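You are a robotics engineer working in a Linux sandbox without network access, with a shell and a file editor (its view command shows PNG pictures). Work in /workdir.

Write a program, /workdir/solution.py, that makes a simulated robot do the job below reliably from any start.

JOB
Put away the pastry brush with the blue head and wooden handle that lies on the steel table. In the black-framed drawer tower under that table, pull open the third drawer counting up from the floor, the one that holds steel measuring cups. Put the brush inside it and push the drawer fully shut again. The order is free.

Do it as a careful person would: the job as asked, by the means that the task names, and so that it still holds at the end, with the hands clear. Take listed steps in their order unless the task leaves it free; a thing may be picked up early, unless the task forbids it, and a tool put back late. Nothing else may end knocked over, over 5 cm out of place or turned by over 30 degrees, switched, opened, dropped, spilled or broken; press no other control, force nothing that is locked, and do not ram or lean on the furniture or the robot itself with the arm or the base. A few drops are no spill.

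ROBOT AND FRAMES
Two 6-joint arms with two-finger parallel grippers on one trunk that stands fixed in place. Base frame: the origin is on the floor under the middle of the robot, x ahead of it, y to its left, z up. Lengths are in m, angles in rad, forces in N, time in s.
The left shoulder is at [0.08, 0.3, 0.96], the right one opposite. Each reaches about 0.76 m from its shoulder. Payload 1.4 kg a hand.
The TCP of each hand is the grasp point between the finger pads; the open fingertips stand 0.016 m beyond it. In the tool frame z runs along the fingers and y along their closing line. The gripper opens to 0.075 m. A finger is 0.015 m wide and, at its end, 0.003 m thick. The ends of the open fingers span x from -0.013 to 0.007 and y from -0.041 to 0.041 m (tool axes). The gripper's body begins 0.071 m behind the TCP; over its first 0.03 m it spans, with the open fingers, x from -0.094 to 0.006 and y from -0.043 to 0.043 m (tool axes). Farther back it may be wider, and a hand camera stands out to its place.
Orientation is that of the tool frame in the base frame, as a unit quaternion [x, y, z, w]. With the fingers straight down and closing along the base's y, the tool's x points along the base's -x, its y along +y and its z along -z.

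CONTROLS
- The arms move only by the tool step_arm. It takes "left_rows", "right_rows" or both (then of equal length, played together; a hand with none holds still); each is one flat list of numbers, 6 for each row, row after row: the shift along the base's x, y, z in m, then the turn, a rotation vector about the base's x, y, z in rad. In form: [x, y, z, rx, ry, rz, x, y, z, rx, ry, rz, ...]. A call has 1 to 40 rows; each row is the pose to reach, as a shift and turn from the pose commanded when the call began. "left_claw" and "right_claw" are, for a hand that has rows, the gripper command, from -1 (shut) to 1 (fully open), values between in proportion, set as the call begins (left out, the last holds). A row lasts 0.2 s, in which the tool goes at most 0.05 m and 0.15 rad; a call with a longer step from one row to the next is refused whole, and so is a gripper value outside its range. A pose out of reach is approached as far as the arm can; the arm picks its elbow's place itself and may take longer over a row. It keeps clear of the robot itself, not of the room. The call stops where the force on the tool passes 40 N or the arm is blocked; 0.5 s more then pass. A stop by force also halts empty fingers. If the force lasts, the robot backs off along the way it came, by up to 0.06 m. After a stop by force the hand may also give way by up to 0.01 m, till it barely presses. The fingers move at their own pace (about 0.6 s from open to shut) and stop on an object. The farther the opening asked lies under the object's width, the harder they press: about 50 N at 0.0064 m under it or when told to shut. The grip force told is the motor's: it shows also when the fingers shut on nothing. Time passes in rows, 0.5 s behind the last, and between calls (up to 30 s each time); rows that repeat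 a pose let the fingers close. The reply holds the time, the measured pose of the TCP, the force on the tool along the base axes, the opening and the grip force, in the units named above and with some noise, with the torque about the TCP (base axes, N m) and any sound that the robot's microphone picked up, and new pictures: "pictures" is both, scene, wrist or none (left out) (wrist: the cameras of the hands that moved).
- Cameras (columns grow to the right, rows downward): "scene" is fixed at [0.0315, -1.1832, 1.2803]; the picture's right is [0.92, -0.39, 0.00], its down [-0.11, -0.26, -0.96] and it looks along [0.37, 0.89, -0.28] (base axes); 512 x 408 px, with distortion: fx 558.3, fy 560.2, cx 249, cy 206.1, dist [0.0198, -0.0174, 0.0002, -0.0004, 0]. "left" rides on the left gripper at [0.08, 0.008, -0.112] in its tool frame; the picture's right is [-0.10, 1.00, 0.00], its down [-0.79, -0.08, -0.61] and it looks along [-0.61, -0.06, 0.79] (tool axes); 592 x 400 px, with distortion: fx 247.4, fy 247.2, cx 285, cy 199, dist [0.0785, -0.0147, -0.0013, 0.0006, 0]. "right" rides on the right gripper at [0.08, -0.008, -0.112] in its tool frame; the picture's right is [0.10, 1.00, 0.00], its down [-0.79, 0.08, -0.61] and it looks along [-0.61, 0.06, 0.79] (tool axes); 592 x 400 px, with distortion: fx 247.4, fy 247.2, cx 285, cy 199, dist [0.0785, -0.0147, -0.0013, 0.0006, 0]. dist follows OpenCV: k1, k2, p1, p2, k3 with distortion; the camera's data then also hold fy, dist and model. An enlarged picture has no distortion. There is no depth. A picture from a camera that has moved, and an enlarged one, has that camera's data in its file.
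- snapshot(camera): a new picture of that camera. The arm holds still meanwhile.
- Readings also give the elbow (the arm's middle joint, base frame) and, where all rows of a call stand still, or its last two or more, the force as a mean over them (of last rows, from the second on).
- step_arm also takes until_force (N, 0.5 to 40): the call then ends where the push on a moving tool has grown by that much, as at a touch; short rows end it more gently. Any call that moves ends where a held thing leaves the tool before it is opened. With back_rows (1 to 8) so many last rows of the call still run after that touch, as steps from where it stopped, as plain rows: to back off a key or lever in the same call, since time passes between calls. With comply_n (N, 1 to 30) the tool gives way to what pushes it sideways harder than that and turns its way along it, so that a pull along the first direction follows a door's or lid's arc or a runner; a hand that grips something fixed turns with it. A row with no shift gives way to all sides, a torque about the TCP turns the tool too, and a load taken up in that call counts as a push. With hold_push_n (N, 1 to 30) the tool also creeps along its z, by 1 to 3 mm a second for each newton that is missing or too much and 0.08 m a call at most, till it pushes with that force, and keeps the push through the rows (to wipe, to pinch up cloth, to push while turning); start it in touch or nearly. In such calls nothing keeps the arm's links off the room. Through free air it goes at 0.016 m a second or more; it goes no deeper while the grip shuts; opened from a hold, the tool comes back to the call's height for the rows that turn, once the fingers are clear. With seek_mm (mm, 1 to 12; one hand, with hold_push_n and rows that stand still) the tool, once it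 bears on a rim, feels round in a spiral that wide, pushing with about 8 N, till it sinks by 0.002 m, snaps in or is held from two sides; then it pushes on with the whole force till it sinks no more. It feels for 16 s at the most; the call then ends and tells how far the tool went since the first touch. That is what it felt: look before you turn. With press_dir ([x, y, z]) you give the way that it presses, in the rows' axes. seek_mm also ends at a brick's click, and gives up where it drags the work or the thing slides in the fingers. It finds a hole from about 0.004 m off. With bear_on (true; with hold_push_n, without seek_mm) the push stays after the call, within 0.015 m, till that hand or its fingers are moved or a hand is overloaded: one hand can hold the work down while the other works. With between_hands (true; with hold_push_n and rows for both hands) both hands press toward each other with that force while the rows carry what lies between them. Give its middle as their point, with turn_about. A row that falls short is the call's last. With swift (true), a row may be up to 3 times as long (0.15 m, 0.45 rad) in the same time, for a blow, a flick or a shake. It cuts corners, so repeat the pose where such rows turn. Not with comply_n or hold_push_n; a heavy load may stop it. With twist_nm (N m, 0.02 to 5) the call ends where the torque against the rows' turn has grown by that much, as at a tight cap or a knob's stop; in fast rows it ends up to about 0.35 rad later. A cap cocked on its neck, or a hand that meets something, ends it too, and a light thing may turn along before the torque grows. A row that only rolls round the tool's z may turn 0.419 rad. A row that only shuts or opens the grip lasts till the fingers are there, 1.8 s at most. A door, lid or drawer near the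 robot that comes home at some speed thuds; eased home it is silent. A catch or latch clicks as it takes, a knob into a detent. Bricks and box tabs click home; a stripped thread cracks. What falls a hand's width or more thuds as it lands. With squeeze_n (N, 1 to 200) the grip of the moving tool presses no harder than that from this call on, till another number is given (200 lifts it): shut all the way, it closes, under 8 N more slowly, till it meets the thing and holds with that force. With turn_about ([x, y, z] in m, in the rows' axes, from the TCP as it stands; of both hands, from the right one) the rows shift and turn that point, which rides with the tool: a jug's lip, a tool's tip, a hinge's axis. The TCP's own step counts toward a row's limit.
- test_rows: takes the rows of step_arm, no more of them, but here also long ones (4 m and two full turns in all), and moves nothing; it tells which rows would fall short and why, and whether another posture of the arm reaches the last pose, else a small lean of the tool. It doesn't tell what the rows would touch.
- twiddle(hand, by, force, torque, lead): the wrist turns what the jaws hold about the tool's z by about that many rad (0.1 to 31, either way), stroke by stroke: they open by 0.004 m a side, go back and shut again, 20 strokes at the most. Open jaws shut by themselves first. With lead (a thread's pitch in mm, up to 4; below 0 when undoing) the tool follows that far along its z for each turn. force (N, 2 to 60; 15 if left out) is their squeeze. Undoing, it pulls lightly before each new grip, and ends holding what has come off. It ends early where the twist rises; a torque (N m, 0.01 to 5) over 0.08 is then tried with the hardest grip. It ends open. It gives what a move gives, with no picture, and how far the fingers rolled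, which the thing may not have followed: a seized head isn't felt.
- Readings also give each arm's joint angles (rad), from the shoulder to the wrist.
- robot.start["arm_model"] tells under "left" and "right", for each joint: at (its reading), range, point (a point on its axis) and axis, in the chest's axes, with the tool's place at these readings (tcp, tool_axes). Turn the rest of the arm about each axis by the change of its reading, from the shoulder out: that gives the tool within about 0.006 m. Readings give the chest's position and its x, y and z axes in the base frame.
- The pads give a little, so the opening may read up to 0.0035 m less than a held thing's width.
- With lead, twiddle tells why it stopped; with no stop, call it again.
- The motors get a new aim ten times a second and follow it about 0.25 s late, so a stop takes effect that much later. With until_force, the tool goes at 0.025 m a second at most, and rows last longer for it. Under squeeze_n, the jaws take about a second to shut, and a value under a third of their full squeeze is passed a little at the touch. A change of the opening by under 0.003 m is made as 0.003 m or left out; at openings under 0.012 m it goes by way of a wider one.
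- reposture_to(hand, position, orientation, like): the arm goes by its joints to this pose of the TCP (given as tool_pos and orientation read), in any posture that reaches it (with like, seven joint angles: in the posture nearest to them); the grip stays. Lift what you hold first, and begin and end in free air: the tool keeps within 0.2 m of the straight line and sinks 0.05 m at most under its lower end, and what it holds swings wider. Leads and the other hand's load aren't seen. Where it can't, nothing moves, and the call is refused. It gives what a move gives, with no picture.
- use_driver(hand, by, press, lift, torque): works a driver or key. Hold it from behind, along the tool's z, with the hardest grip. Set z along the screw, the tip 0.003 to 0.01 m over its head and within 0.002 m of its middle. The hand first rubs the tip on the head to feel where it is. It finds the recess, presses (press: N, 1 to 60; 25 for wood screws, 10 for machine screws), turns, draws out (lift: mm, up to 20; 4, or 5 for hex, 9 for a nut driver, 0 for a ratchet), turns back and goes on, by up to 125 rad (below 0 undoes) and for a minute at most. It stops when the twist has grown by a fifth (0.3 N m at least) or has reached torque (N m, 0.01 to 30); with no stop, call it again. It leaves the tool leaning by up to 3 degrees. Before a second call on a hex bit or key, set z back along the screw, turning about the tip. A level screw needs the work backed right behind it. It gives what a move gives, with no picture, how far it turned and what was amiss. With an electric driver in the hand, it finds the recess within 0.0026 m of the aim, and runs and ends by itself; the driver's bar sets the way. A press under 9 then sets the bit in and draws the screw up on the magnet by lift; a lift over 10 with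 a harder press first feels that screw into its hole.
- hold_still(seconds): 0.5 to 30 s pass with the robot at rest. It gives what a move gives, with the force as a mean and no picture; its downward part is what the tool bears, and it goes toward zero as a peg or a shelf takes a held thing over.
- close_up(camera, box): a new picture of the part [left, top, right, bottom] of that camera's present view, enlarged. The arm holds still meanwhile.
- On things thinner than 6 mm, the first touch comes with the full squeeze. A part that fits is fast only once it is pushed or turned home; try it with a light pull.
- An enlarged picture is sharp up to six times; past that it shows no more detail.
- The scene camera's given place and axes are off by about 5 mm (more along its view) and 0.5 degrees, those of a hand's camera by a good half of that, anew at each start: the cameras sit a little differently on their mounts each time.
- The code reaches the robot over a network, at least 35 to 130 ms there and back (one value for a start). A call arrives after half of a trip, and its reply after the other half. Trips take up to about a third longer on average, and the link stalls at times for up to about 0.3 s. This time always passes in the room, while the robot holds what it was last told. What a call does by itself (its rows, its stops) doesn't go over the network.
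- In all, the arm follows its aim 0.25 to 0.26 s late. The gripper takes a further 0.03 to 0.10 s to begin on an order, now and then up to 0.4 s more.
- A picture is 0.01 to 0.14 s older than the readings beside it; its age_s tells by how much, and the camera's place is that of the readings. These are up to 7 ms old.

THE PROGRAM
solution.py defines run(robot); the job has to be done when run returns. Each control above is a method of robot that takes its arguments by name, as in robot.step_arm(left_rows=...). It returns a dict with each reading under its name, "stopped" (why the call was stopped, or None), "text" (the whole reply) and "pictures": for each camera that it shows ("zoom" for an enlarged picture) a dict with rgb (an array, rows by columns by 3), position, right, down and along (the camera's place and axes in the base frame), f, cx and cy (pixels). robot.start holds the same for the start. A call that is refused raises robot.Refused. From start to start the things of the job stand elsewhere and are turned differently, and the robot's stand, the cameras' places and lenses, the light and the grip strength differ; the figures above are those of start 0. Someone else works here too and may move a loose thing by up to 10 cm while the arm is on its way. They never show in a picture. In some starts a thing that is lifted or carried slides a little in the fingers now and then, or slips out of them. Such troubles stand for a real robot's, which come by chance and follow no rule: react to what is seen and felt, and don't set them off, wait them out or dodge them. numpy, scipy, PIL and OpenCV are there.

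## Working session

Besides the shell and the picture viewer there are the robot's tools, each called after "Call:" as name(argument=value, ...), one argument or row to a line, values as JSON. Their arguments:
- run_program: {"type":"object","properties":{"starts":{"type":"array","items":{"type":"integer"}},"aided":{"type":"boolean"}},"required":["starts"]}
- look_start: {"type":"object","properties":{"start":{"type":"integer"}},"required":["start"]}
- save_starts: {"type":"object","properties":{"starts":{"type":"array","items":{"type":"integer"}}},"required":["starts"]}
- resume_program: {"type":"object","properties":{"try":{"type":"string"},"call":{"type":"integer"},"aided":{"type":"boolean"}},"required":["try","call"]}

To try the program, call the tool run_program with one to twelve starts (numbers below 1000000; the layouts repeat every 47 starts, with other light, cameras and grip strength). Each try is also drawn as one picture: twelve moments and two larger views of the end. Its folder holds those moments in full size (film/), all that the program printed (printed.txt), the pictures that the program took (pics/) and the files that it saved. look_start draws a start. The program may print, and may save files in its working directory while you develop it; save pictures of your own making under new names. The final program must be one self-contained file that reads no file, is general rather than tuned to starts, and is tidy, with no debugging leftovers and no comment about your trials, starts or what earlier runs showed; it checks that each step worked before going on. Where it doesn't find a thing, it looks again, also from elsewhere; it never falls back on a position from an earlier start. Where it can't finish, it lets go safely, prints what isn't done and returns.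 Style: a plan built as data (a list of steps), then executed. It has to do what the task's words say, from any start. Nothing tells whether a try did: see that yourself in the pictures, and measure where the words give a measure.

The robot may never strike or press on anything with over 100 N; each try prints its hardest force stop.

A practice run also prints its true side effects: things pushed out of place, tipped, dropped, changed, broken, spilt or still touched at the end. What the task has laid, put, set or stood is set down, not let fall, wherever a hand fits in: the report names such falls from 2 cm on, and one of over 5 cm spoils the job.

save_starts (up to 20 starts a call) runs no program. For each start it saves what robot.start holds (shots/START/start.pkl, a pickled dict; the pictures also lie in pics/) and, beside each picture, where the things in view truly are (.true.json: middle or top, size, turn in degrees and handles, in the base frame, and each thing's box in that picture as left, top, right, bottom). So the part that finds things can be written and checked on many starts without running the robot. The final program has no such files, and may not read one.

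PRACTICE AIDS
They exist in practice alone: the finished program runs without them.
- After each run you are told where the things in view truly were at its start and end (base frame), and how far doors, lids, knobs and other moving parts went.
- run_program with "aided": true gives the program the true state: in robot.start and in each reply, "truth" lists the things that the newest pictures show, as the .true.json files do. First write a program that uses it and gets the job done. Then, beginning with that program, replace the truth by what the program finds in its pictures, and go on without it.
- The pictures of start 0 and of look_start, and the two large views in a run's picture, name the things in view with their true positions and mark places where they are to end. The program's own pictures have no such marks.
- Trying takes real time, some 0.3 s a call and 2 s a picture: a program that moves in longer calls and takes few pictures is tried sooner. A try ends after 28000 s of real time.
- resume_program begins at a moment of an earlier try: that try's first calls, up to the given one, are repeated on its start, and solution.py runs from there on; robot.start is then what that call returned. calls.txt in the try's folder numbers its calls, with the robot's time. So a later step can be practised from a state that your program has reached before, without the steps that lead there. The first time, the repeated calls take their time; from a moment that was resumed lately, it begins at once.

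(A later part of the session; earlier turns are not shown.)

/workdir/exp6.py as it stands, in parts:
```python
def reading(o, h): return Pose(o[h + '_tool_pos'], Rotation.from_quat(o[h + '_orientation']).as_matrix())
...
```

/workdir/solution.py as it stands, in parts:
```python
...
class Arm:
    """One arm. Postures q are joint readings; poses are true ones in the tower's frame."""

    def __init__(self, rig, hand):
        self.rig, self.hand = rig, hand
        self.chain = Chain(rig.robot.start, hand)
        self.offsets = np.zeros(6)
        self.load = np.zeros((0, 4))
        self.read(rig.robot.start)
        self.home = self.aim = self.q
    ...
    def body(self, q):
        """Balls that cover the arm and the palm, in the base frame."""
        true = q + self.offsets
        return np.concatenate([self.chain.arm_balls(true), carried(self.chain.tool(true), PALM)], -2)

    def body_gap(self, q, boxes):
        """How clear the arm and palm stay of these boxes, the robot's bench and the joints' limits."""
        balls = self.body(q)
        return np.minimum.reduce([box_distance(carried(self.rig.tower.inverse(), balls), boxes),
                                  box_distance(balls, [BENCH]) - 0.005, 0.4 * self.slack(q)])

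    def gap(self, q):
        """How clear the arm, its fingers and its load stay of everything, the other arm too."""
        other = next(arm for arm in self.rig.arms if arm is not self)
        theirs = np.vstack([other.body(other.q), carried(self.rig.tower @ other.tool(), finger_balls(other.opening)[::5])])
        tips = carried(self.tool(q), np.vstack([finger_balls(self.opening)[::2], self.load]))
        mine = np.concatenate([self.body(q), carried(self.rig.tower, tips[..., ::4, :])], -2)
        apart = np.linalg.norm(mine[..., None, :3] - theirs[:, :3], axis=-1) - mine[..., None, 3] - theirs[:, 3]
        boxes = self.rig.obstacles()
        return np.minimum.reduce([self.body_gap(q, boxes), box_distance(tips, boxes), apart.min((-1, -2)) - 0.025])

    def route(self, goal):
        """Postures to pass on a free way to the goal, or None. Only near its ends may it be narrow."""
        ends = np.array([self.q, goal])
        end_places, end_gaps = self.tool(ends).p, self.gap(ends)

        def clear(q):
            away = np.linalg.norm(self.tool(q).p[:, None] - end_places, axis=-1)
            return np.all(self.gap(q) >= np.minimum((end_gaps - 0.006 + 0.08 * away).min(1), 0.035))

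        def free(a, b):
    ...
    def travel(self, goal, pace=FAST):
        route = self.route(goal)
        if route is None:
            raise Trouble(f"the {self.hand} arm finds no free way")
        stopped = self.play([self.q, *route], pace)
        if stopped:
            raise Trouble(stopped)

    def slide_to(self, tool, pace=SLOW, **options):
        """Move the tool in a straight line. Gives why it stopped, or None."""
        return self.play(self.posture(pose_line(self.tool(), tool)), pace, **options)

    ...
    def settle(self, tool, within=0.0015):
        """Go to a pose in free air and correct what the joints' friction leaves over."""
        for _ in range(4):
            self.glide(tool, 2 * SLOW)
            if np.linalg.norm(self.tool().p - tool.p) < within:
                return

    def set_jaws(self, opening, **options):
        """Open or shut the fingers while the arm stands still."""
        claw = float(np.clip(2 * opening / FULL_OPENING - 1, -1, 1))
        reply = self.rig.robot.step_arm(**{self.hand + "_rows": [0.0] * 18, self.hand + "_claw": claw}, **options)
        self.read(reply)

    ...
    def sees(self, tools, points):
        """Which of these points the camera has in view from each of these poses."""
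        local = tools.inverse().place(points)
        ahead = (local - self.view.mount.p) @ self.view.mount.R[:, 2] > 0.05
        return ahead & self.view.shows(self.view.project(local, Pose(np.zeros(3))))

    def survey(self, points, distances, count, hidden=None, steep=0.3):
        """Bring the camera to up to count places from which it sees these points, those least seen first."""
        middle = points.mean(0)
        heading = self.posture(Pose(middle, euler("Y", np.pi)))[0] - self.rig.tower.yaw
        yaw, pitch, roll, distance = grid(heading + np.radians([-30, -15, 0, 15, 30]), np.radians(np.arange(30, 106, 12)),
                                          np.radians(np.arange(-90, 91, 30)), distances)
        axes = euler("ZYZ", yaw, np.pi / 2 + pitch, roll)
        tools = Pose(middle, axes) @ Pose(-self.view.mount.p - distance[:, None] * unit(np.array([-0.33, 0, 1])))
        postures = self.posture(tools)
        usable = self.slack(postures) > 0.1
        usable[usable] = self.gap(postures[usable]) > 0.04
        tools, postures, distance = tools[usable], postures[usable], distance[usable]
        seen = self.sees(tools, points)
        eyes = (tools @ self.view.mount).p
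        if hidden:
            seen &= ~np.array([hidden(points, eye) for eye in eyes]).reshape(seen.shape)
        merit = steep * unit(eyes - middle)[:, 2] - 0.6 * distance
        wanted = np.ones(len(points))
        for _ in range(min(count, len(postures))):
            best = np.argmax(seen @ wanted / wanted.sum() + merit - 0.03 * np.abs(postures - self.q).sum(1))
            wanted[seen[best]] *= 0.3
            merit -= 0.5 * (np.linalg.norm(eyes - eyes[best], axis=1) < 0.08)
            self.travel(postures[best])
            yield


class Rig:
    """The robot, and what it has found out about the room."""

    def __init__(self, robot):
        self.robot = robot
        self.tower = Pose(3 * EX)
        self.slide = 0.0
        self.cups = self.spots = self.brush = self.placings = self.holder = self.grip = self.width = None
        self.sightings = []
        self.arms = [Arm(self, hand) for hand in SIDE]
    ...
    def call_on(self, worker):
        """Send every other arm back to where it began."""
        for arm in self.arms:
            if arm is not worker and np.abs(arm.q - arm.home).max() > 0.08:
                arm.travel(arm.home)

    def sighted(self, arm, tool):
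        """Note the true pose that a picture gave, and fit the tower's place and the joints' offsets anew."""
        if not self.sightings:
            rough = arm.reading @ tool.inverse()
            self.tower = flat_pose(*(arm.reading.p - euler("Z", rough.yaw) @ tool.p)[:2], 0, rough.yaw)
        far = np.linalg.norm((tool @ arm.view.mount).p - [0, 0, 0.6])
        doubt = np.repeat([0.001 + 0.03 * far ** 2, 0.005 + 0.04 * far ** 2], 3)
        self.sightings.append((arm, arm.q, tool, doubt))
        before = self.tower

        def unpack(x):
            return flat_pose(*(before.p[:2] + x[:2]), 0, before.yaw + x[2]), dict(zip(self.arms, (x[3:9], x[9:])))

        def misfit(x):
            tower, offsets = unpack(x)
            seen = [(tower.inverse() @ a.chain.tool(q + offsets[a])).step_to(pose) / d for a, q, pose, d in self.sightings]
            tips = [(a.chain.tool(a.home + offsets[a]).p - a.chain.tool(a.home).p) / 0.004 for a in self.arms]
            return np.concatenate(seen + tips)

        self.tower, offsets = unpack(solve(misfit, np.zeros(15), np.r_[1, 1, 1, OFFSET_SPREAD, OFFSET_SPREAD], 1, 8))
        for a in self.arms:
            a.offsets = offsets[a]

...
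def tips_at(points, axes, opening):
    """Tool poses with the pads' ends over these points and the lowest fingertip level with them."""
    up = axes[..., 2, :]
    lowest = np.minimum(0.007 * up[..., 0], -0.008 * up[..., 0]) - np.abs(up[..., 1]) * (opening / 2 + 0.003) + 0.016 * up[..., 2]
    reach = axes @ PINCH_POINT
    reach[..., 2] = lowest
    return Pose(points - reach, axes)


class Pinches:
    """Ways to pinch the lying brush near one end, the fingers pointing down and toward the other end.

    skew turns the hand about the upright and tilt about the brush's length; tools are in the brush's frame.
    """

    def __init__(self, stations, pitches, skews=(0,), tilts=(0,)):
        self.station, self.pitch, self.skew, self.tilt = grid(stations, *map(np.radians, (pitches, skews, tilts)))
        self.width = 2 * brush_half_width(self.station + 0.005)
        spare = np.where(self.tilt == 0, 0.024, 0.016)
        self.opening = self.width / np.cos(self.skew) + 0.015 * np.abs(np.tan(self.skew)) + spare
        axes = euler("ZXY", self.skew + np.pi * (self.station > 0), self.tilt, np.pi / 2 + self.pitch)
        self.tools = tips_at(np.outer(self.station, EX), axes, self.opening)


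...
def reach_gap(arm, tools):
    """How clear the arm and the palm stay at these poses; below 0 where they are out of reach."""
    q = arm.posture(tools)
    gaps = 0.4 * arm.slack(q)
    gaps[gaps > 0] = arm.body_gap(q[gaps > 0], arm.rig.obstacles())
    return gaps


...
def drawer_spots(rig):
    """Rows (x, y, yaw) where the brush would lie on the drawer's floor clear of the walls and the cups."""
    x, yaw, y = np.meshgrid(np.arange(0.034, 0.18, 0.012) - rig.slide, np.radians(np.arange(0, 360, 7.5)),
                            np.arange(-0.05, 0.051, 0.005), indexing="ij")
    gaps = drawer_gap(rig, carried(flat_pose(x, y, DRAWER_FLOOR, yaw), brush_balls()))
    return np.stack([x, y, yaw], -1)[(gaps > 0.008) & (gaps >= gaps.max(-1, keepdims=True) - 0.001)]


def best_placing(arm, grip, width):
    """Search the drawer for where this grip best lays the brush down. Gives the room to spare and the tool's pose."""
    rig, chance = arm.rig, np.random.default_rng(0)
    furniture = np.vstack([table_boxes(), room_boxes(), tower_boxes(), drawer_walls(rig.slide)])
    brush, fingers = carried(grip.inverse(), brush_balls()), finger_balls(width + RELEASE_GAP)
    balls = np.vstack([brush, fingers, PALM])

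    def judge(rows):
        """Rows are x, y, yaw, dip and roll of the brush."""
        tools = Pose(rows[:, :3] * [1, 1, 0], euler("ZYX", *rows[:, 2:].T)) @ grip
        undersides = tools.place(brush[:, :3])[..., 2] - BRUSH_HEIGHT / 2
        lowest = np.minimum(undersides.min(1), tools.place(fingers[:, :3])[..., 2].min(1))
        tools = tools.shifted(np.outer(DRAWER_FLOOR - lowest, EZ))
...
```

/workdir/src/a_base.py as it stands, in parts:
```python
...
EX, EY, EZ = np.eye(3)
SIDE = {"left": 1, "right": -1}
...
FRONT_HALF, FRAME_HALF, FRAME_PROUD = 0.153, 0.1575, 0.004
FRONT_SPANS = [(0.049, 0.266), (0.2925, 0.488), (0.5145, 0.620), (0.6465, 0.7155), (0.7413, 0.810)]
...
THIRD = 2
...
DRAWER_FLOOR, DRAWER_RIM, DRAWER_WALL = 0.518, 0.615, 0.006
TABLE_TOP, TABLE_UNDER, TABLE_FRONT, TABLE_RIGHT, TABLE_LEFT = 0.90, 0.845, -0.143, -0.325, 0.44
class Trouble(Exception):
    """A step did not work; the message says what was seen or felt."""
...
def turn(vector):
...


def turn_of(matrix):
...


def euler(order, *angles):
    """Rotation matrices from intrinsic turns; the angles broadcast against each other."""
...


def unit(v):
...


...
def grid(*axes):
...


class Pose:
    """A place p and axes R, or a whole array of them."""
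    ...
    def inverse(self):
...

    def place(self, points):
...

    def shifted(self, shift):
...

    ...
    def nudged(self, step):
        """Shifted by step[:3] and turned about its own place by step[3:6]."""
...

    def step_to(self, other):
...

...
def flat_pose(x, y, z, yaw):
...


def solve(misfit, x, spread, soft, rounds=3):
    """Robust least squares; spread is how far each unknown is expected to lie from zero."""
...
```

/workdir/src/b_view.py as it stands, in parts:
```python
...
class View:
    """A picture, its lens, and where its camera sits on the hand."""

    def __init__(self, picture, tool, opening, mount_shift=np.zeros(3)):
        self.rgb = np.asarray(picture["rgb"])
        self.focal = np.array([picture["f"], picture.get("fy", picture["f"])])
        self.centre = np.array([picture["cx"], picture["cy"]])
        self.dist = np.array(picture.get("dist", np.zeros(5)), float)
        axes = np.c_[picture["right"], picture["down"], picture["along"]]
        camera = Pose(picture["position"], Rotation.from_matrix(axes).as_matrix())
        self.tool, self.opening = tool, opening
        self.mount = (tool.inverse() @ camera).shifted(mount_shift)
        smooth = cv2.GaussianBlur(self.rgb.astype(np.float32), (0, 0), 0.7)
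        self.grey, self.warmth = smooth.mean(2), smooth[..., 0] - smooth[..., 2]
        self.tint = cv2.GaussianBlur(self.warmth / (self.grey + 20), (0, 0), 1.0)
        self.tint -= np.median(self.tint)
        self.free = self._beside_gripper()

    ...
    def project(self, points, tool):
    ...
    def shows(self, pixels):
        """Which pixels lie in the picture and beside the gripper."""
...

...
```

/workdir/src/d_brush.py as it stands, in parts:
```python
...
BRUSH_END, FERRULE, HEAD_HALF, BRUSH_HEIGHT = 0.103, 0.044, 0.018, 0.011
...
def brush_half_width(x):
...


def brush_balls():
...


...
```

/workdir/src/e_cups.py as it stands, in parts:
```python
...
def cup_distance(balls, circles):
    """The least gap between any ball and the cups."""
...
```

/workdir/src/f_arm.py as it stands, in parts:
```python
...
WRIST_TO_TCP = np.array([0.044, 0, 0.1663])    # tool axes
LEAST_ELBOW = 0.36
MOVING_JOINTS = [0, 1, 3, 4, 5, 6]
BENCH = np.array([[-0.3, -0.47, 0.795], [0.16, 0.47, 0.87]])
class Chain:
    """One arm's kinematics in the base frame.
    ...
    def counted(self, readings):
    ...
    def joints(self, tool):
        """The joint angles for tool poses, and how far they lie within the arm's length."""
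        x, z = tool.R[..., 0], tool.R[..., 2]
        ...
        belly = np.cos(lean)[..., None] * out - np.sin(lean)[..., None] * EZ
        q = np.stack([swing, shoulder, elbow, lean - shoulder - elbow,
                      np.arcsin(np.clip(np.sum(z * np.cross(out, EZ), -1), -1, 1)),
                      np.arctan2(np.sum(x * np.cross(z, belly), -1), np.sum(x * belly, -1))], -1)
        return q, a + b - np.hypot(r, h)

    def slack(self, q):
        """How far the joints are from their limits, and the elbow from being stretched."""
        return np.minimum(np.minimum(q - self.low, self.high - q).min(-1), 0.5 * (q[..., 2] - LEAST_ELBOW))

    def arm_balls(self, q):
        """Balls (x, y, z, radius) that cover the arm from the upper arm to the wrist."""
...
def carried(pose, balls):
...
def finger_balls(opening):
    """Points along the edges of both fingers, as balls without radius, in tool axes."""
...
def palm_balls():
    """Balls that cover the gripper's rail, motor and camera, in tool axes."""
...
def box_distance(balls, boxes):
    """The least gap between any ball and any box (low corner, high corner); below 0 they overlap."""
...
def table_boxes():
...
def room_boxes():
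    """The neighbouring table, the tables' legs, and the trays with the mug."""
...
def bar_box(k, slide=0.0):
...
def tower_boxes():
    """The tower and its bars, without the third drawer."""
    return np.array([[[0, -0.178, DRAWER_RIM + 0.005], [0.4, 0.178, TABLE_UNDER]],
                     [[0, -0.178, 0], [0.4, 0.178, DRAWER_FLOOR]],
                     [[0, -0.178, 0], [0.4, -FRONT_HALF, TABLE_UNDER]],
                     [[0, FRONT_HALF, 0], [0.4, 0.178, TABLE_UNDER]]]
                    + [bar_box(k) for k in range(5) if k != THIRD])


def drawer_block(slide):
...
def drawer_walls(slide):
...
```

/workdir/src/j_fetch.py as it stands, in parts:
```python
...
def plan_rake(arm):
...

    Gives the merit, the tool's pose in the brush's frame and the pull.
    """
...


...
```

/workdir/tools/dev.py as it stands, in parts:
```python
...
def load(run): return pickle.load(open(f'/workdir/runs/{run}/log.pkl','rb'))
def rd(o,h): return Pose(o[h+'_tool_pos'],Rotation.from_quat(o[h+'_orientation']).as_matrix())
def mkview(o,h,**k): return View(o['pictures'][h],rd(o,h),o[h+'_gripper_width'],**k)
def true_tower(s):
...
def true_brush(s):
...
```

```bash
cd /workdir/tools; cat > t_aim2.py <<'E'
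from dev import *
r,h,lo,hi=sys.argv[1],sys.argv[2],int(sys.argv[3]),int(sys.argv[4])
L=load(r); st=L[0][2]; c=Chain(st,h); aim=rd(st,h); prev=c.joints(aim)[0]
for i,(n,k,o) in enumerate(L):
    if h+'_rows' not in k: continue
    aim=aim.nudged(np.array(k[h+'_rows'][-6:])); qr=c.counted(o[h+'_joint angles']); qa,room=c.joints(aim)
    if lo<=i<=hi: print(i,'q',qr,'dq',((qr-prev)*1000).round().astype(int),'aim-q',((qa-qr)*1000).round().astype(int),'room %.4f'%room,'cart',(rd(o,h).step_to(aim)*1000).round().astype(int),'F',o[h+'_ft_force'], (o['stopped'] or '')[:20])
    if o['stopped']: aim=rd(o,h)
    prev=qr
E
python t_aim2.py 012_start52 right 0 60
```

```text
6 q [ 0.607  1.016  2.08  -0.782  0.068 -1.522] dq [  604   548   451 -1839    62 -1517] aim-q [  1  14 -10  -3  -6  -5] room 0.2012 cart [ 0  2 -3 -1  0  8] F [0.7, 0.4, 2.5] 
7 q [ 0.607  1.014  2.08  -0.784  0.068 -1.522] dq [ 0 -2  0 -2  0  0] aim-q [  1  16 -10  -1  -6  -5] room 0.2012 cart [ 0  2 -4 -2  4  8] F [0.0, -0.7, 1.5] 
8 q [ 0.799  0.82   2.147 -0.564  0.398  1.422] dq [ 192 -194   67  220  330 2944] aim-q [  4 -13   6   3   7   8] room 0.2185 cart [ 0  0  4  4 -5 -7] F [2.3, 1.4, -2.9] 
9 q [ 0.799  0.82   2.147 -0.564  0.398  1.422] dq [0 0 0 0 0 0] aim-q [  4 -13   6   3   7   8] room 0.2185 cart [ 0  0  4  4 -5 -7] F [2.0, 0.6, -2.5] 
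10 q [ 0.003  0.468  1.628  1.063  0.007 -0.002] dq [ -796  -352  -519  1627  -391 -1424] aim-q [-4 11 -5  0  6 -8] room 0.1184 cart [ 1 -3 -2 -7  5  3] F [-3.3, 0.7, -0.7] 
25 q [ 0.002  0.471  1.623  1.065  0.009 -0.002] dq [-1  3 -5  2  2  0] aim-q [-3  8  0 -2  4 -8] room 0.1184 cart [ 0 -2 -2 -5  7  5] F [-2.0, 0.9, 0.9] 
26 q [0.335 0.431 0.874 1.23  0.012 0.045] dq [ 333  -40 -749  165    3   47] aim-q [ 7 -7 -9  7  7  4] room 0.0250 cart [ -2   1   6   0 -13  -2] F [-1.8, -2.0, -3.5] 
27 q [0.335 0.431 0.874 1.23  0.012 0.045] dq [0 0 0 0 0 0] aim-q [ 7 -7 -9  7  7  4] room 0.0250 cart [ -2   1   6   0 -13  -2] F [-0.5, -0.5, -1.3] 
28 q [0.335 0.433 0.862 1.239 0.012 0.044] dq [  0   2 -12   9   0  -1] aim-q [ 7 -9  3 -2  7  5] room 0.0250 cart [-2  2  3 -1 -9  0] F [-1.3, -0.9, -3.1] 
29 q [0.274 0.876 0.576 1.117 0.125 0.216] dq [ -61  443 -286 -122  113  172] aim-q [-5 21 -3 -1  5  5] room 0.0071 cart [  2  -2 -10  -4  16  -9] F [1.7, 0.7, 3.0] 
30 q [0.272 0.876 0.579 1.117 0.125 0.216] dq [-2  0  3  0  0  0] aim-q [-3 21 -6 -1  5  5] room 0.0071 cart [  3  -2  -9  -5  11 -11] F [1.8, 1.2, 3.2] 
31 q [0.26  0.969 0.656 0.988 0.113 0.206] dq [ -12   93   77 -129  -12  -10] aim-q [ -1  12   5 -10  -3   0] room 0.0114 cart [ 1  0 -7  1  7 -1] F [-2.5, 0.3, 1.1] 
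32 q [0.264 0.958 0.668 0.972 0.118 0.213] dq [  4 -11  12 -16   5   7] aim-q [ 3 -9 -6  1  6  3] room 0.0114 cart [  1   1   8   0 -17  -2] F [4.9, 1.4, 0.0] 
33 q [0.26  0.949 0.681 0.967 0.118 0.213] dq [-4 -9 13 -5  0  0] aim-q [  0   0 -32  23   1  -7] room 0.0107 cart [  1  -1   9  -1 -10   6] F [4.9, 1.7, -0.8] 
34 q [0.265 0.965 0.634 1.004 0.117 0.208] dq [  5  16 -47  37  -1  -5] aim-q [  0   6 -13   5  -7  -5] room 0.0093 cart [ 0  1  1  3 -1  8] F [-9.0, -3.3, -1.7] 
35 q [0.265 0.965 0.632 1.004 0.115 0.208] dq [ 0  0 -2  0 -2  0] aim-q [  0   6 -11   5  -5  -5] room 0.0093 cart [ 0  1  1  2 -2 10] F [-1.0, -0.3, -0.2] 
36 q [0.264 1.096 0.456 1.103 0.106 0.206] dq [  -1  131 -176   99   -9   -2] aim-q [  3  -3 -10 -14  -1  -2] room 0.0027 cart [  4   3   5   7 -25   4] F [-4.3, -1.0, -0.4] 
37 q [0.265 1.059 0.463 1.058 0.115 0.211] dq [  1 -37   7 -45   9   5] aim-q [  4  12 -23  13   4   4] room 0.0026 cart [ 0  1 -1 -1  2 -1] F [-1.2, -0.1, -0.6] 
38 q [0.264 1.068 0.504 1.059 0.11  0.208] dq [-1  9 41  1 -5 -3] aim-q [ -2  25 -50  30  -5  -2] room 0.0029 cart [1 0 0 3 5 2] F [-8.8, -2.5, -2.9] 
39 q [0.265 1.168 0.332 1.173 0.11  0.208] dq [   1  100 -172  114    0    0] aim-q [  4 -58  63 -56   2   7] room 0.0015 cart [  5   3  17  14 -49  -4] F [6.9, 1.7, -0.3] 
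40 q [0.264 0.946 0.686 0.878 0.111 0.215] dq [  -1 -222  354 -295    1    7] aim-q [ 1 33 -4 30  8  1] room 0.0125 cart [ -7  -3 -20 -20  55  -4] F [-13.1, -3.4, -0.8] 
41 q [0.264 0.939 0.698 0.908 0.111 0.215] dq [ 0 -7 12 30  0  0] aim-q [  1  40 -16   0   8   1] room 0.0125 cart [  1   0 -17 -12  22  -4] F [-16.1, -3.7, -1.8] 
42 q [0.262 1.044 0.457 1.065 0.111 0.215] dq [  -2  105 -241  157    0    0] aim-q [  3   9 -20  17   8   1] room 0.0025 cart [-1  0  0 -7  5 -2] F [10.9, 3.7, 2.2] 
43 q [0.267 0.99  0.288 1.286 0.117 0.223] dq [   5  -54 -169  221    6    8] aim-q [  5   9 -32  13   5   2] room 0.0000 cart [  0   2   4  -1 -10   0] F [2.2, 0.5, -1.6] 
44 q [0.267 0.99  0.291 1.286 0.117 0.223] dq [0 0 3 0 0 0] aim-q [  5   9 -35  13   5   2] room 0.0000 cart [  0   2   5   1 -16   0] F [2.4, 0.4, 0.0] 
45 q [0.267 0.99  0.291 1.286 0.117 0.223] dq [0 0 0 0 0 0] aim-q [  5   9 -35  13   5   2] room 0.0000 cart [  1   2   5   1 -16   0] F [2.5, 0.0, 0.7] 
46 q [0.274 1.025 0.318 1.251 0.122 0.213] dq [  7  35  27 -35   5 -10] aim-q [  3   8 -47  16   4  -4] room 0.0001 cart [  2   2   9  -1 -24   3] F [2.8, 0.5, 0.0] 
47 q [0.274 1.026 0.307 1.253 0.122 0.213] dq [  0   1 -11   2   0   0] aim-q [  3   7 -36  14   4  -4] room 0.0001 cart [  1   1   7  -1 -16   5] F [4.8, 0.5, 0.2] 
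48 q [0.265 1.056 0.501 1.077 0.111 0.209] dq [  -9   30  194 -176  -11   -4] aim-q [ -2 -16  21 -29  -4  -4] room 0.0051 cart [  3   0   5   8 -22   3] F [-6.7, -1.5, -2.2] 
49 q [0.265 1.035 0.494 1.052 0.111 0.209] dq [  0 -21  -7 -25   0   0] aim-q [  2 -28  52 -30   4   0] room 0.0060 cart [-1  0  1 -2 -6  0] F [7.5, 2.4, 1.6] 
50 q [0.269 0.998 0.565 1.042 0.118 0.208] dq [  4 -37  71 -10   7  -1] aim-q [ 2  6 -3  7  3  1] room 0.0067 cart [-1  0 -2 -4  7 -1] F [9.4, 3.0, 2.5] 
51 q [0.264 1.049 0.492 1.08  0.108 0.213] dq [ -5  51 -73  38 -10   5] aim-q [ -1  -9  18 -19  -1   2] room 0.0047 cart [ 2  0  1  4 -9 -4] F [3.4, 0.7, 0.7] 
52 q [0.264 1.049 0.492 1.077 0.108 0.213] dq [ 0  0  0 -3  0  0] aim-q [ -1  -9  18 -16  -1   2] room 0.0047 cart [ 1  0  0  4 -5 -4] F [6.7, 2.3, 2.5] 
53 q [0.258 1.155 0.332 1.173 0.111 0.206] dq [  -6  106 -160   96    3   -7] aim-q [ -1  35 -87  21   1  -2] room 0.0000 cart [  6   1   6   9 -31   0] F [-1.6, 0.1, 0.4] 
54 q [0.258 1.121 0.26  1.138 0.105 0.215] dq [  0 -34 -72 -35  -6   9] aim-q [ 5  6 29 -2 -2 -1] room 0.0002 cart [ -4   2 -13  -7  33   6] F [-2.8, -0.4, 2.0] 
55 q [0.262 1.161 0.344 1.155 0.11  0.204] dq [  4  40  84  17   5 -11] aim-q [  3  43 -99  50   7   0] room 0.0000 cart [ 1  1  3 -5 -8  1] F [-0.7, 0.0, -0.1] 
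56 q [0.262 1.129 0.335 1.143 0.111 0.213] dq [  0 -32  -9 -12   1   9] aim-q [  0 -14   5 -10   6   1] room 0.0006 cart [  2   0   7   2 -20  -1] F [3.9, 0.9, -1.2] 
57 q [0.26  1.011 0.585 0.995 0.111 0.209] dq [  -2 -118  250 -148    0   -4] aim-q [ -2  37  -7 -14  -7  -5] room 0.0074 cart [  3   1 -17   1  18   7] F [-6.8, -0.9, 1.2] 
58 q [0.26  1.026 0.59  0.998 0.111 0.209] dq [ 0 15  5  3  0  0] aim-q [ -2  22 -12 -17  -7  -5] room 0.0074 cart [ 5  1 -7  8 -5  7] F [-13.0, -3.2, -2.4] 
59 q [0.258 1.129 0.269 1.192 0.106 0.208] dq [  -2  103 -321  194   -5   -1] aim-q [  0  20 -15  21  -2  -4] room 0.0000 cart [-3 -1 -9 -6 24  2] F [-2.5, -0.7, 0.1] 
60 q [0.265 1.007 0.255 1.349 0.11  0.215] dq [   7 -122  -14  157    4    7] aim-q [  5 -14   1 -14   6   2] room 0.0000 cart [  2   1   9   3 -29  -3] F [2.9, 0.3, -2.5] 
```

```bash
cd /workdir && mkdir -p old && cp -r src old/src_012 && python - <<'E'
import re
def sub(f,a,b,n=1):
    s=open('src/'+f).read(); assert s.count(a)>=1,(f,a); open('src/'+f,'w').write(s.replace(a,b) if n==0 else s.replace(a,b,n))
sub('b_view.py',"def __init__(self, picture, tool, opening, mount_shift=np.zeros(3)):","def __init__(self, picture, tool, opening):")
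sub('b_view.py',"        self.tool, self.opening = tool, opening\n        self.mount = (tool.inverse() @ camera).shifted(mount_shift)\n","        self.tool, self.opening, self.mount = tool, opening, tool.inverse() @ camera\n")
sub('f_arm.py',"LEAST_ELBOW = 0.36\n","LEAST_ELBOW = 0.54                             # a straighter arm follows its commands badly\n")
sub('f_arm.py','''        """The joint angles for tool poses, and how far they lie within the arm's length."""''','''        """The joint angles for tool poses; the elbow comes out straight where they are out of reach."""''')
sub('f_arm.py','''        q = np.stack([swing, shoulder, elbow, lean - shoulder - elbow,
                      np.arcsin(np.clip(np.sum(z * np.cross(out, EZ), -1), -1, 1)),
                      np.arctan2(np.sum(x * np.cross(z, belly), -1), np.sum(x * belly, -1))], -1)
        return q, a + b - np.hypot(r, h)

    def slack(self, q):
        """How far the joints are from their limits, and the elbow from being stretched."""
        return np.minimum(np.minimum(q - self.low, self.high - q).min(-1), 0.5 * (q[..., 2] - LEAST_ELBOW))
''','''        return np.stack([swing, shoulder, elbow, lean - shoulder - elbow,
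                         np.arcsin(np.clip(np.sum(z * np.cross(out, EZ), -1), -1, 1)),
                         np.arctan2(np.sum(x * np.cross(z, belly), -1), np.sum(x * belly, -1))], -1)

    def slack(self, q):
        """How far the joints are from their limits, and the elbow from being stretched."""
        return np.minimum(np.minimum(q - self.low, self.high - q).min(-1), 0.25 * (q[..., 2] - LEAST_ELBOW))
''')
sub('f_arm.py','''    """The tower and its bars, without the third drawer."""
    return np.array([[[0, -0.178, DRAWER_RIM + 0.005], [0.4, 0.178, TABLE_UNDER]],
                     [[0, -0.178, 0], [0.4, 0.178, DRAWER_FLOOR]],
                     [[0, -0.178, 0], [0.4, -FRONT_HALF, TABLE_UNDER]],
                     [[0, FRONT_HALF, 0], [0.4, 0.178, TABLE_UNDER]]]
                    + [bar_box(k) for k in range(5) if k != THIRD])
''','''    """The tower and its bars, without the third drawer; what lies above that drawer comes first."""
    return np.array([[[-FRAME_PROUD, -0.178, FRONT_SPANS[THIRD][1]], [0.4, 0.178, TABLE_UNDER]], bar_box(3), bar_box(4),
                     [[-FRAME_PROUD, -0.178, 0], [0.4, 0.178, DRAWER_FLOOR]], bar_box(0), bar_box(1),
                     [[-FRAME_PROUD, -0.178, 0], [0.4, -FRONT_HALF, TABLE_UNDER]],
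                     [[-FRAME_PROUD, FRONT_HALF, 0], [0.4, 0.178, TABLE_UNDER]]])


def fixed_boxes():
    return np.vstack([table_boxes(), room_boxes(), tower_boxes()])
''')
E
cat > src/g_motion.py <<'E'


# ---------------------------------------------------------------- moving

FULL_OPENING = 0.075
JOINT_LAG = np.array([0.004, 0.011, 0.006, 0.006, 0.006, 0.005])   # how far friction holds a joint back
OFFSET_SPREAD = np.radians([1.0, 1.5, 2.0, 2.5, 2.0, 4.0])         # how far a joint may be from its reading
FAST, SLOW = 0.035, 0.005                                          # m a row
PALM = palm_balls()


def joint_line(a, b, step=0.04):
    return np.linspace(a, b, int(np.abs(b - a).max() / step) + 2)


def pose_line(a, b, count=12):
    share = np.linspace(0, 1, count)[:, None] * a.step_to(b)
    return Pose(a.p + share[:, :3], turn(share[:, 3:]) @ a.R)


class Arm:
    """One arm. Postures q are joint readings; poses are true ones in the tower's frame."""

    def __init__(self, rig, hand):
        self.rig, self.hand = rig, hand
        self.chain = Chain(rig.robot.start, hand)
        self.offsets = np.zeros(6)
        self.grip = None     # while it holds the brush: the tool's pose in the brush's frame
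        self.read(rig.robot.start)
        self.home = self.aim = self.q
        self.view = View(rig.robot.start["pictures"][hand], self.reading, self.opening)

    def read(self, reply):
        self.reading = Pose(reply[self.hand + "_tool_pos"],
                            Rotation.from_quat(reply[self.hand + "_orientation"]).as_matrix())
        self.q = self.chain.joints(self.reading)
        self.opening = reply[self.hand + "_gripper_width"]
        self.force = np.array(reply[self.hand + "_ft_force"]) @ self.rig.tower.R  #dbg

    def tool(self, q=None):
        return self.rig.tower.inverse() @ self.chain.tool((self.q if q is None else q) + self.offsets)

    def base(self):
        return (self.rig.tower.inverse() @ Pose(self.chain.base)).p

    def posture(self, tool):
        return self.chain.joints(self.rig.tower @ tool) - self.offsets

    def raised(self, tool, height):
        """The pose lifted: straight up, or somewhat toward the shoulder where the arm is nearly stretched."""
        slant = np.interp(self.posture(tool)[2], [0.8, 1.3], [0.45, 0])
        return tool.shifted(height * (EZ + slant * unit((self.base() - tool.p) * [1, 1, 0])))

    def slack(self, q):
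        return np.minimum(self.chain.slack(q), self.chain.slack(q + self.offsets * np.eye(6)[2]))

    def body(self, q):
        """Balls that cover the arm and the palm, in the base frame."""
        true = q + self.offsets
        return np.concatenate([self.chain.arm_balls(true), carried(self.chain.tool(true), PALM)], -2)

    def tips(self):
        """Balls that cover the fingers and what they hold, in tool axes."""
        held = [] if self.grip is None else [carried(self.grip.inverse(), brush_balls())]
        return np.vstack([finger_balls(self.opening)[::2], *held])

    def body_gap(self, q, boxes):
        """How clear the arm and palm stay of these boxes, the robot's bench and the joints' limits."""
        balls = self.body(q)
        return np.minimum.reduce([box_distance(carried(self.rig.tower.inverse(), balls), boxes),
                                  box_distance(balls, [BENCH]) - 0.005, 0.4 * self.slack(q)])

    def gap(self, q):
        """How clear the arm, its fingers and its load stay of everything, the other arm too."""
        tower, boxes = self.rig.tower, self.rig.obstacles()
        other = next(arm for arm in self.rig.arms if arm is not self)
        theirs = np.vstack([other.body(other.q), carried(tower @ other.tool(), other.tips()[::3])])
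        tips = carried(self.tool(q), self.tips())
        mine = np.concatenate([self.body(q), carried(tower, tips[..., ::4, :])], -2)
        apart = np.linalg.norm(mine[..., None, :3] - theirs[:, :3], axis=-1) - mine[..., None, 3] - theirs[:, 3]
        return np.minimum.reduce([self.body_gap(q, boxes), box_distance(tips, boxes), apart.min((-1, -2)) - 0.025])

    def route(self, goal):
        """Postures to pass on a free way to the goal, or None. Only near its ends may it be narrow."""
        ends = np.array([self.q, goal])
        end_places, end_gaps = self.tool(ends).p, self.gap(ends)

        def clear(q):
            away = np.linalg.norm(self.tool(q).p[:, None] - end_places, axis=-1)
            return np.all(self.gap(q) >= np.minimum((end_gaps - 0.006 + 0.08 * away).min(1), 0.035))

        def free(a, b):
            line = joint_line(a, b)
            return clear(line[::-5]) and clear(line)

        def link(tree, via):
            nearest = sorted(tree, key=lambda branch: np.abs(branch[-1] - via).sum() + len(branch))[:3]
            return next((branch for branch in nearest if free(branch[-1], via)), None)

        if free(self.q, goal):
            return [goal]
        trees, routes = ([[self.q]], [[goal]]), []
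        for spread in np.linspace(0.08, 0.9, 900):
            via = self.q + (goal - self.q) * self.rig.chance.random() + spread * self.rig.chance.normal(size=6)
            if not clear(via[None]):
                continue
            links = [link(tree, via) for tree in trees]
            if all(links):
                routes.append(links[0] + [via] + links[1][::-1])
            if len(routes) > 3:
                break
            for tree, branch in zip(trees, links):
                if branch:
                    tree.append(branch + [via])
        return min(routes, key=lambda route: np.abs(np.diff(route, axis=0)).sum())[1:] if routes else None

    def step(self, aims, **options):
        """One call of step_arm, with a row for each of these postures."""
        origin = self.chain.tool(self.aim)
        rows = [float(number) for q in aims for number in origin.step_to(self.chain.tool(q))]
        reply = self.rig.robot.step_arm(**{self.hand + "_rows": rows}, **options)
        self.read(reply)
        self.aim = self.q if reply["stopped"] else aims[-1]
        if self.grip is not None and (self.opening < 0.008 or "left the tool" in (reply["stopped"] or "")):
            self.grip = None
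            raise Trouble("the brush slipped out of the fingers")
        return reply

    def play(self, postures, pace, **options):
        """Go through these postures, easing in and out and leading each joint by its lag.

        Gives why it stopped, or None.
        """
        fine = np.vstack([joint_line(a, b, 0.002) for a, b in zip([self.q, *postures], postures)])
        lead, aims = np.clip(self.aim - self.q, -2 * JOINT_LAG, 2 * JOINT_LAG), [self.aim]
        for q, move in zip(fine, np.diff(fine, axis=0, prepend=fine[:1])):
            lead = lead + np.sign(move) * np.clip(JOINT_LAG - np.sign(move) * lead, 0, 3 * np.abs(move))
            aims.append(q + lead)
        poses = self.chain.tool(np.array(aims))
        turns = np.linalg.norm(turn_of(poses.R[1:] @ np.swapaxes(poses.R[:-1], 1, 2)), axis=1)
        effort = np.maximum(np.linalg.norm(np.diff(poses.p, axis=0), axis=1) / pace, turns / min(0.11, 8 * pace))
        done = np.r_[0, np.cumsum(effort + 1e-9)]
        sizes = np.r_[0.5, np.ones(int(done[-1])), 0.5, 0.25, 0]
        marks = np.cumsum(sizes) / sizes.sum() * done[-1]
        rows = np.stack([np.interp(marks, done, joint) for joint in np.transpose(aims)], 1)
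        for first in range(0, len(rows), 40):
            stopped = self.step(rows[first:first + 40], **options)["stopped"]
            if stopped:
                return stopped
        return None

    def travel(self, goal):
        """Go to a posture by a free way."""
        route = self.route(goal)
        if route is None:
            raise Trouble(f"the {self.hand} arm finds no free way")
        stopped = self.play(route, FAST)
        if stopped:
            raise Trouble(stopped)

    def slide_to(self, tool, pace=SLOW, **options):
        """Move the tool in a straight line. Gives why it stopped, or None."""
        return self.play(self.posture(pose_line(self.tool(), tool))[1:], pace, **options)

    def glide(self, tool, pace=SLOW):
        """Move the tool in a straight line, where nothing should stop it."""
        stopped = self.slide_to(tool, pace)
        if stopped:
            raise Trouble(stopped)

    def settle(self, tool):
        """Go to a pose in free air and correct what the joints' friction leaves over."""
        for within in (0.0015, 0.0015, 0.002, 0.003, 0.003):
            self.glide(tool, 2 * SLOW)
            if np.linalg.norm(self.tool().p - tool.p) < within:
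                return

    def set_jaws(self, opening):
        """Open or shut the fingers while the arm stands still."""
        claw = float(np.clip(2 * opening / FULL_OPENING - 1, -1, 1))
        self.step([self.aim] * 3, **{self.hand + "_claw": claw})

    def look(self):
        reply = self.step([self.aim], pictures="wrist")
        self.view = View(reply["pictures"][self.hand], self.reading, self.opening)
        return self.view

    def sees(self, tools, points):
        """Which of these points the camera has in view from each of these poses."""
        local = tools.inverse().place(points)
        ahead = (local - self.view.mount.p) @ self.view.mount.R[:, 2] > 0.05
        return ahead & self.view.shows(self.view.project(local, Pose(np.zeros(3))))

    def survey(self, points, distances, count, hidden=None, steep=0.3):
        """Bring the camera to up to count places from which it sees these points, those least seen first."""
        self.rig.call_on(self)
        self.set_jaws(FULL_OPENING)
        middle = points.mean(0)
        heading = self.posture(Pose(middle, euler("Y", np.pi)))[0] - self.rig.tower.yaw
        yaw, pitch, roll, distance = grid(heading + np.radians([-30, -15, 0, 15, 30]), np.radians(range(30, 106, 12)),
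                                          np.radians(range(-90, 91, 30)), distances)
        behind = -self.view.mount.p - distance[:, None] * unit(np.array([-0.33, 0, 1]))
        tools = Pose(middle, euler("ZYZ", yaw, np.pi / 2 + pitch, roll)) @ Pose(behind)
        postures = self.posture(tools)
        usable = self.slack(postures) > 0.1
        usable[usable] = self.gap(postures[usable]) > 0.04
        tools, postures, distance = tools[usable], postures[usable], distance[usable]
        seen = self.sees(tools, points)
        eyes = (tools @ self.view.mount).p
        if hidden:
            seen &= ~np.array([hidden(points, eye) for eye in eyes], bool).reshape(seen.shape)
        merit = steep * unit(eyes - middle)[:, 2] - 0.6 * distance
        wanted = np.ones(len(points))
        for _ in range(min(count, len(postures))):
            best = np.argmax(seen @ wanted / wanted.sum() + merit - 0.03 * np.abs(postures - self.q).sum(1))
            wanted[seen[best]] *= 0.3
            merit -= 0.5 * (np.linalg.norm(eyes - eyes[best], axis=1) < 0.08)
            self.travel(postures[best])
            yield


class Rig:
    """The robot, and what it has found out about the room."""

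    def __init__(self, robot):
        self.robot, self.chance = robot, np.random.default_rng(0)
        self.tower = Pose(3 * EX)   # in the base frame; far off till it is seen
        self.sightings = []
        self.slide = 0.0            # how far the third drawer stands out
        self.cups = None            # circles on the open drawer's floor
        self.spots = None           # where the brush could lie beside them
        self.room = {}              # for each hand and carrying grip, its room to spare in the drawer
        self.brush = None           # its pose where it was last seen on the table
        self.arms = [Arm(self, hand) for hand in SIDE]

    def obstacles(self):
        return np.vstack([fixed_boxes(), drawer_block(self.slide), [bar_box(THIRD, self.slide)]])

    def nearest_first(self, points):
        return sorted(self.arms, key=lambda arm: np.linalg.norm(arm.base() - points.mean(0)))

    def call_on(self, worker):
        """Send every other arm back to where it began."""
        for arm in self.arms:
            if arm is not worker and np.abs(arm.q - arm.home).max() > 0.08:
                arm.travel(arm.home)

    def sighted(self, arm, tool):
        """Note the true pose that a picture gave, and fit the tower's place and the joints' offsets anew."""
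        if not self.sightings:
            yaw = (arm.reading @ tool.inverse()).yaw
            self.tower = flat_pose(*(arm.reading.p - euler("Z", yaw) @ tool.p)[:2], 0, yaw)
        far = np.linalg.norm((tool @ arm.view.mount).p - [0, 0, 0.6])
        self.sightings.append((arm, arm.q, tool, np.repeat([0.001 + 0.03 * far ** 2, 0.005 + 0.04 * far ** 2], 3)))
        before = self.tower

        def unpack(x):
            return flat_pose(*(before.p[:2] + x[:2]), 0, before.yaw + x[2]), dict(zip(self.arms, (x[3:9], x[9:])))

        def misfit(x):
            tower, offsets = unpack(x)
            seen = [(tower.inverse() @ a.chain.tool(q + offsets[a])).step_to(pose) / doubt
                    for a, q, pose, doubt in self.sightings]
            tips = [(a.chain.tool(a.home + offsets[a]).p - a.chain.tool(a.home).p) / 0.004 for a in self.arms]
            return np.concatenate(seen + tips)

        self.tower, offsets = unpack(solve(misfit, np.zeros(15), np.r_[1, 1, 1, OFFSET_SPREAD, OFFSET_SPREAD], 1, 8))
        for a in self.arms:
            a.offsets = offsets[a]
E
cat > src/i_grips.py <<'E'


# ---------------------------------------------------------------- grips, and where each can lay the brush down

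PINCH_POINT = np.array([0.002, 0, 0.011])      # tool axes
RELEASE_GAP = 0.01                             # how much wider than the brush the fingers open in the drawer
CUP_GRACE = 0.004                              # the loose cups give way to a graze
DESCENT = np.linspace(0, 0.12, 7)


def tips_at(points, axes, opening):
    """Tool poses with the pads' ends over these points and the lowest fingertip level with them."""
    x, y, z = np.moveaxis(axes[..., 2, :], -1, 0)
    reach = axes @ PINCH_POINT
    reach[..., 2] = np.minimum(0.007 * x, -0.008 * x) - np.abs(y) * (opening / 2 + 0.003) + 0.016 * z
    return Pose(points - reach, axes)


class Pinches:
    """Ways to pinch the lying brush near one end, the fingers pointing down and toward the other end.

    skew turns the hand about the upright and tilt about the brush's length; tools are in the brush's frame.
    """

    def __init__(self, stations, pitches, skews=(0,), tilts=(0,)):
        self.station, self.pitch, self.skew, self.tilt = grid(stations, *map(np.radians, (pitches, skews, tilts)))
        self.width = 2 * brush_half_width(self.station + 0.005)
        spare = np.where(self.tilt == 0, 0.024, 0.016)
        self.opening = self.width / np.cos(self.skew) + 0.015 * np.abs(np.tan(self.skew)) + spare
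        axes = euler("ZXY", self.skew + np.pi * (self.station > 0), self.tilt, np.pi / 2 + self.pitch)
        self.tools = tips_at(np.outer(self.station, EX), axes, self.opening)


CARRYING = Pinches([-0.075, -0.05, 0.055, 0.078], range(45, 61, 5))
SHIFTING = Pinches([-0.09, -0.08, -0.06, -0.03, 0.053, 0.07, 0.083, 0.093], [26, 30, 34, 38, 41, 44, 47, 50, 55, 62],
                   range(-36, 37, 9), [-16, -8, 0, 8, 16])


def reach_gap(arm, tools):
    """How clear the arm and the palm stay at these poses; below 0 where they are out of reach."""
    q = arm.posture(tools)
    gaps = 0.4 * arm.slack(q)
    gaps[gaps > 0] = arm.body_gap(q[gaps > 0], arm.rig.obstacles())
    return gaps


def drawer_gap(rig, balls):
    """How clear these balls stay of the cups, the drawer's walls and the tower above it."""
    boxes = np.vstack([drawer_walls(rig.slide), tower_boxes()[:2]])
    return np.minimum(cup_distance(balls, rig.cups) + CUP_GRACE, box_distance(balls, boxes))


def drawer_spots(rig):
    """Rows (x, y, yaw) where the brush would lie on the drawer's floor clear of the walls and the cups."""
    x, yaw, y = np.meshgrid(np.arange(0.034, 0.18, 0.012) - rig.slide, np.radians(np.arange(0, 360, 7.5)),
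                            np.arange(-0.05, 0.051, 0.005), indexing="ij")
    gaps = drawer_gap(rig, carried(flat_pose(x, y, DRAWER_FLOOR, yaw), brush_balls()))
    return np.stack([x, y, yaw], -1)[(gaps > 0.008) & (gaps >= gaps.max(-1, keepdims=True) - 0.001)]


def best_placing(arm, grip, width, rounds=4):
    """Search the drawer for where this grip best lays the brush down.

    Gives the room to spare, the tool's pose and the way up from there (for each metre of height).
    """
    rig = arm.rig
    furniture = np.vstack([fixed_boxes(), drawer_walls(rig.slide)])
    brush, fingers = carried(grip.inverse(), brush_balls()), finger_balls(width + RELEASE_GAP)
    balls = np.vstack([brush, fingers, PALM])

    def judge(rows):
        """Rows are x, y, yaw, dip and roll of the brush, and the slant of its way down."""
        tools = Pose(rows[:, :3] * [1, 1, 0], euler("ZYX", *rows[:, 2:5].T)) @ grip
        undersides = tools.place(brush[:, :3])[..., 2] - BRUSH_HEIGHT / 2
        lowest = np.minimum(undersides.min(1), tools.place(fingers[:, :3])[..., 2].min(1))
        tools = tools.shifted(np.outer(DRAWER_FLOOR - lowest, EZ))
        ups = EZ - rows[:, 5:] * unit(tools.R[..., 2] * [1, 1, 0])
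        gaps = np.minimum(0.1 * arm.slack(arm.posture(tools)), 0.015)
        for height in DESCENT:
            live = gaps > -0.008
            at = tools[live].shifted(height * ups[live])
            gaps[live] = np.minimum.reduce([gaps[live], drawer_gap(rig, carried(at, balls)),
                                            arm.body_gap(arm.posture(at), furniture) - 0.002])
        fall = undersides.mean(1) - lowest
        return gaps - 0.15 * fall - np.maximum(fall - 0.012, 0) - np.abs(rows[:, 4:]) @ [0.006, 0.003], tools, ups

    rows = np.c_[rig.spots, np.zeros((len(rig.spots), 2)), np.full(len(rig.spots), 0.15)]
    scores = judge(rows)[0]
    for spread in np.geomspace(1, 0.3, rounds):
        kept = np.argsort(-scores)[:8]
        changes = rig.chance.normal(size=(8 * len(kept), 6)) * [0.007, 0.006, 0.08, 0.05, 0.15, 0.1]
        tried = np.repeat(rows[kept], 8, 0) + spread * changes
        rows, scores = np.vstack([rows[kept], tried]), np.r_[scores[kept], judge(tried)[0]]
    return [found[0] for found in judge(rows[[np.argmax(scores)]])]
E
cat tools/t_pl.py; sed -i 's/c\.joints(\([^()]*\(([^()]*)\)\?\))\[0\]/c.joints(\1)/g' tools/t_aim.py; cd tools; python - <<'E'
from dev import *
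for s in range(37):
    T=true_tower(s); b=true_brush(s); print(s,T.p[:2].round(3),np.degrees(T.yaw).round(1),'brush',b.p[:2].round(3),np.degrees(b.yaw).round())
E
```

```text
from dev import *
rig,L=calibrated('010_start50')
for a in rig.arms: a.offsets=np.zeros(6)
rig.slide=float(sys.argv[1])
rig.cups=np.array([[0.106,0.055,0.039],[0.16,0.061,0.008],[0.19,0.064,0.008],[0.127,-0.076,0.039],[0.181,-0.066,0.008],[0.21,-0.059,0.008]])-[rig.slide,0,0]
t0=time.time(); rig.spots=drawer_spots(rig); print(len(rig.spots),time.time()-t0)
for tw in [(0.623,0.086,0),(0.723,0.086,0),(0.623,-0.114,0),(0.784,-0.238,-np.pi/4)]:
    rig.tower=flat_pose(tw[0],tw[1],0,tw[2])
    for a in rig.arms:
        t0=time.time(); R=[best_placing(a,CARRYING.tools[k],CARRYING.width[k]) for k in range(len(CARRYING.width))]
        g=np.array([r[0] for r in R]); k=g.argmax(); B=R[k][1]@CARRYING.tools[k].inverse()
        print(tw,a.hand,round(time.time()-t0,1),B.p+[rig.slide,0,0],Rotation.from_matrix(B.R).as_euler('ZYX',True).round()); print(np.maximum(np.round(g*1000),-9).astype(int).reshape(4,-1).tolist())
0 [0.623 0.086] 0.0 brush [-0.046 -0.223] 14.0
1 [0.673 0.036] 0.0 brush [-0.024 -0.237] -23.0
2 [ 0.623 -0.014] 0.0 brush [ 0.076 -0.177] 15.0
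3 [ 0.623 -0.114] 0.0 brush [ 0.138 -0.042] 149.0
4 [0.673 0.036] 0.0 brush [ 0.023 -0.228] -46.0
5 [0.623 0.036] 0.0 brush [ 0.07  -0.188] -180.0
6 [0.623 0.036] 0.0 brush [-0.048 -0.21 ] -101.0
7 [0.623 0.086] 0.0 brush [ 0.113 -0.065] 111.0
8 [0.673 0.036] 0.0 brush [ 0.004 -0.198] -169.0
9 [0.673 0.036] 0.0 brush [-0.023 -0.144] -125.0
10 [0.673 0.036] 0.0 brush [-0.005 -0.19 ] 29.0
11 [0.623 0.036] 0.0 brush [-0.035 -0.125] 133.0
12 [0.623 0.136] 0.0 brush [ 0.029 -0.046] 180.0
13 [0.673 0.086] 0.0 brush [ 0.009 -0.278] -25.0
14 [0.623 0.086] 0.0 brush [-0.012 -0.248] 41.0
15 [0.673 0.036] 0.0 brush [-0.069 -0.199] 75.0
16 [0.673 0.036] 0.0 brush [ 0.    -0.225] 164.0
17 [0.673 0.036] 0.0 brush [-0.064 -0.227] -9.0
18 [0.623 0.086] 0.0 brush [-0.056 -0.192] -174.0
19 [0.673 0.086] 0.0 brush [-0.047 -0.068] 173.0
20 [0.723 0.086] 0.0 brush [-0.064 -0.111] 40.0
21 [0.673 0.036] 0.0 brush [-0.055 -0.149] 119.0
22 [0.673 0.086] 0.0 brush [ 0.021 -0.204] -27.0
23 [0.623 0.086] 0.0 brush [-0.004 -0.122] 40.0
24 [0.623 0.036] 0.0 brush [-0.052 -0.118] 32.0
25 [ 0.784 -0.238] -45.0 brush [ 0.141 -0.245] -34.0
26 [ 0.673 -0.064] 0.0 brush [-0.023 -0.117] -51.0
27 [ 0.623 -0.014] 0.0 brush [ 0.044 -0.065] 120.0
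28 [0.623 0.086] 0.0 brush [-0.006 -0.082] 4.0
29 [ 0.623 -0.014] 0.0 brush [ 0.096 -0.113] -168.0
30 [0.673 0.086] 0.0 brush [-0.024 -0.094] -82.0
31 [0.673 0.036] 0.0 brush [-0.016 -0.207] 63.0
32 [0.673 0.086] 0.0 brush [-0.076 -0.139] 120.0
33 [0.623 0.086] 0.0 brush [ 0.083 -0.229] -69.0
34 [ 0.623 -0.014] 0.0 brush [ 0.095 -0.097] 130.0
35 [0.723 0.086] 0.0 brush [ 0.077 -0.214] -131.0
36 [ 0.623 -0.014] 0.0 brush [ 0.004 -0.02 ] 64.0
```

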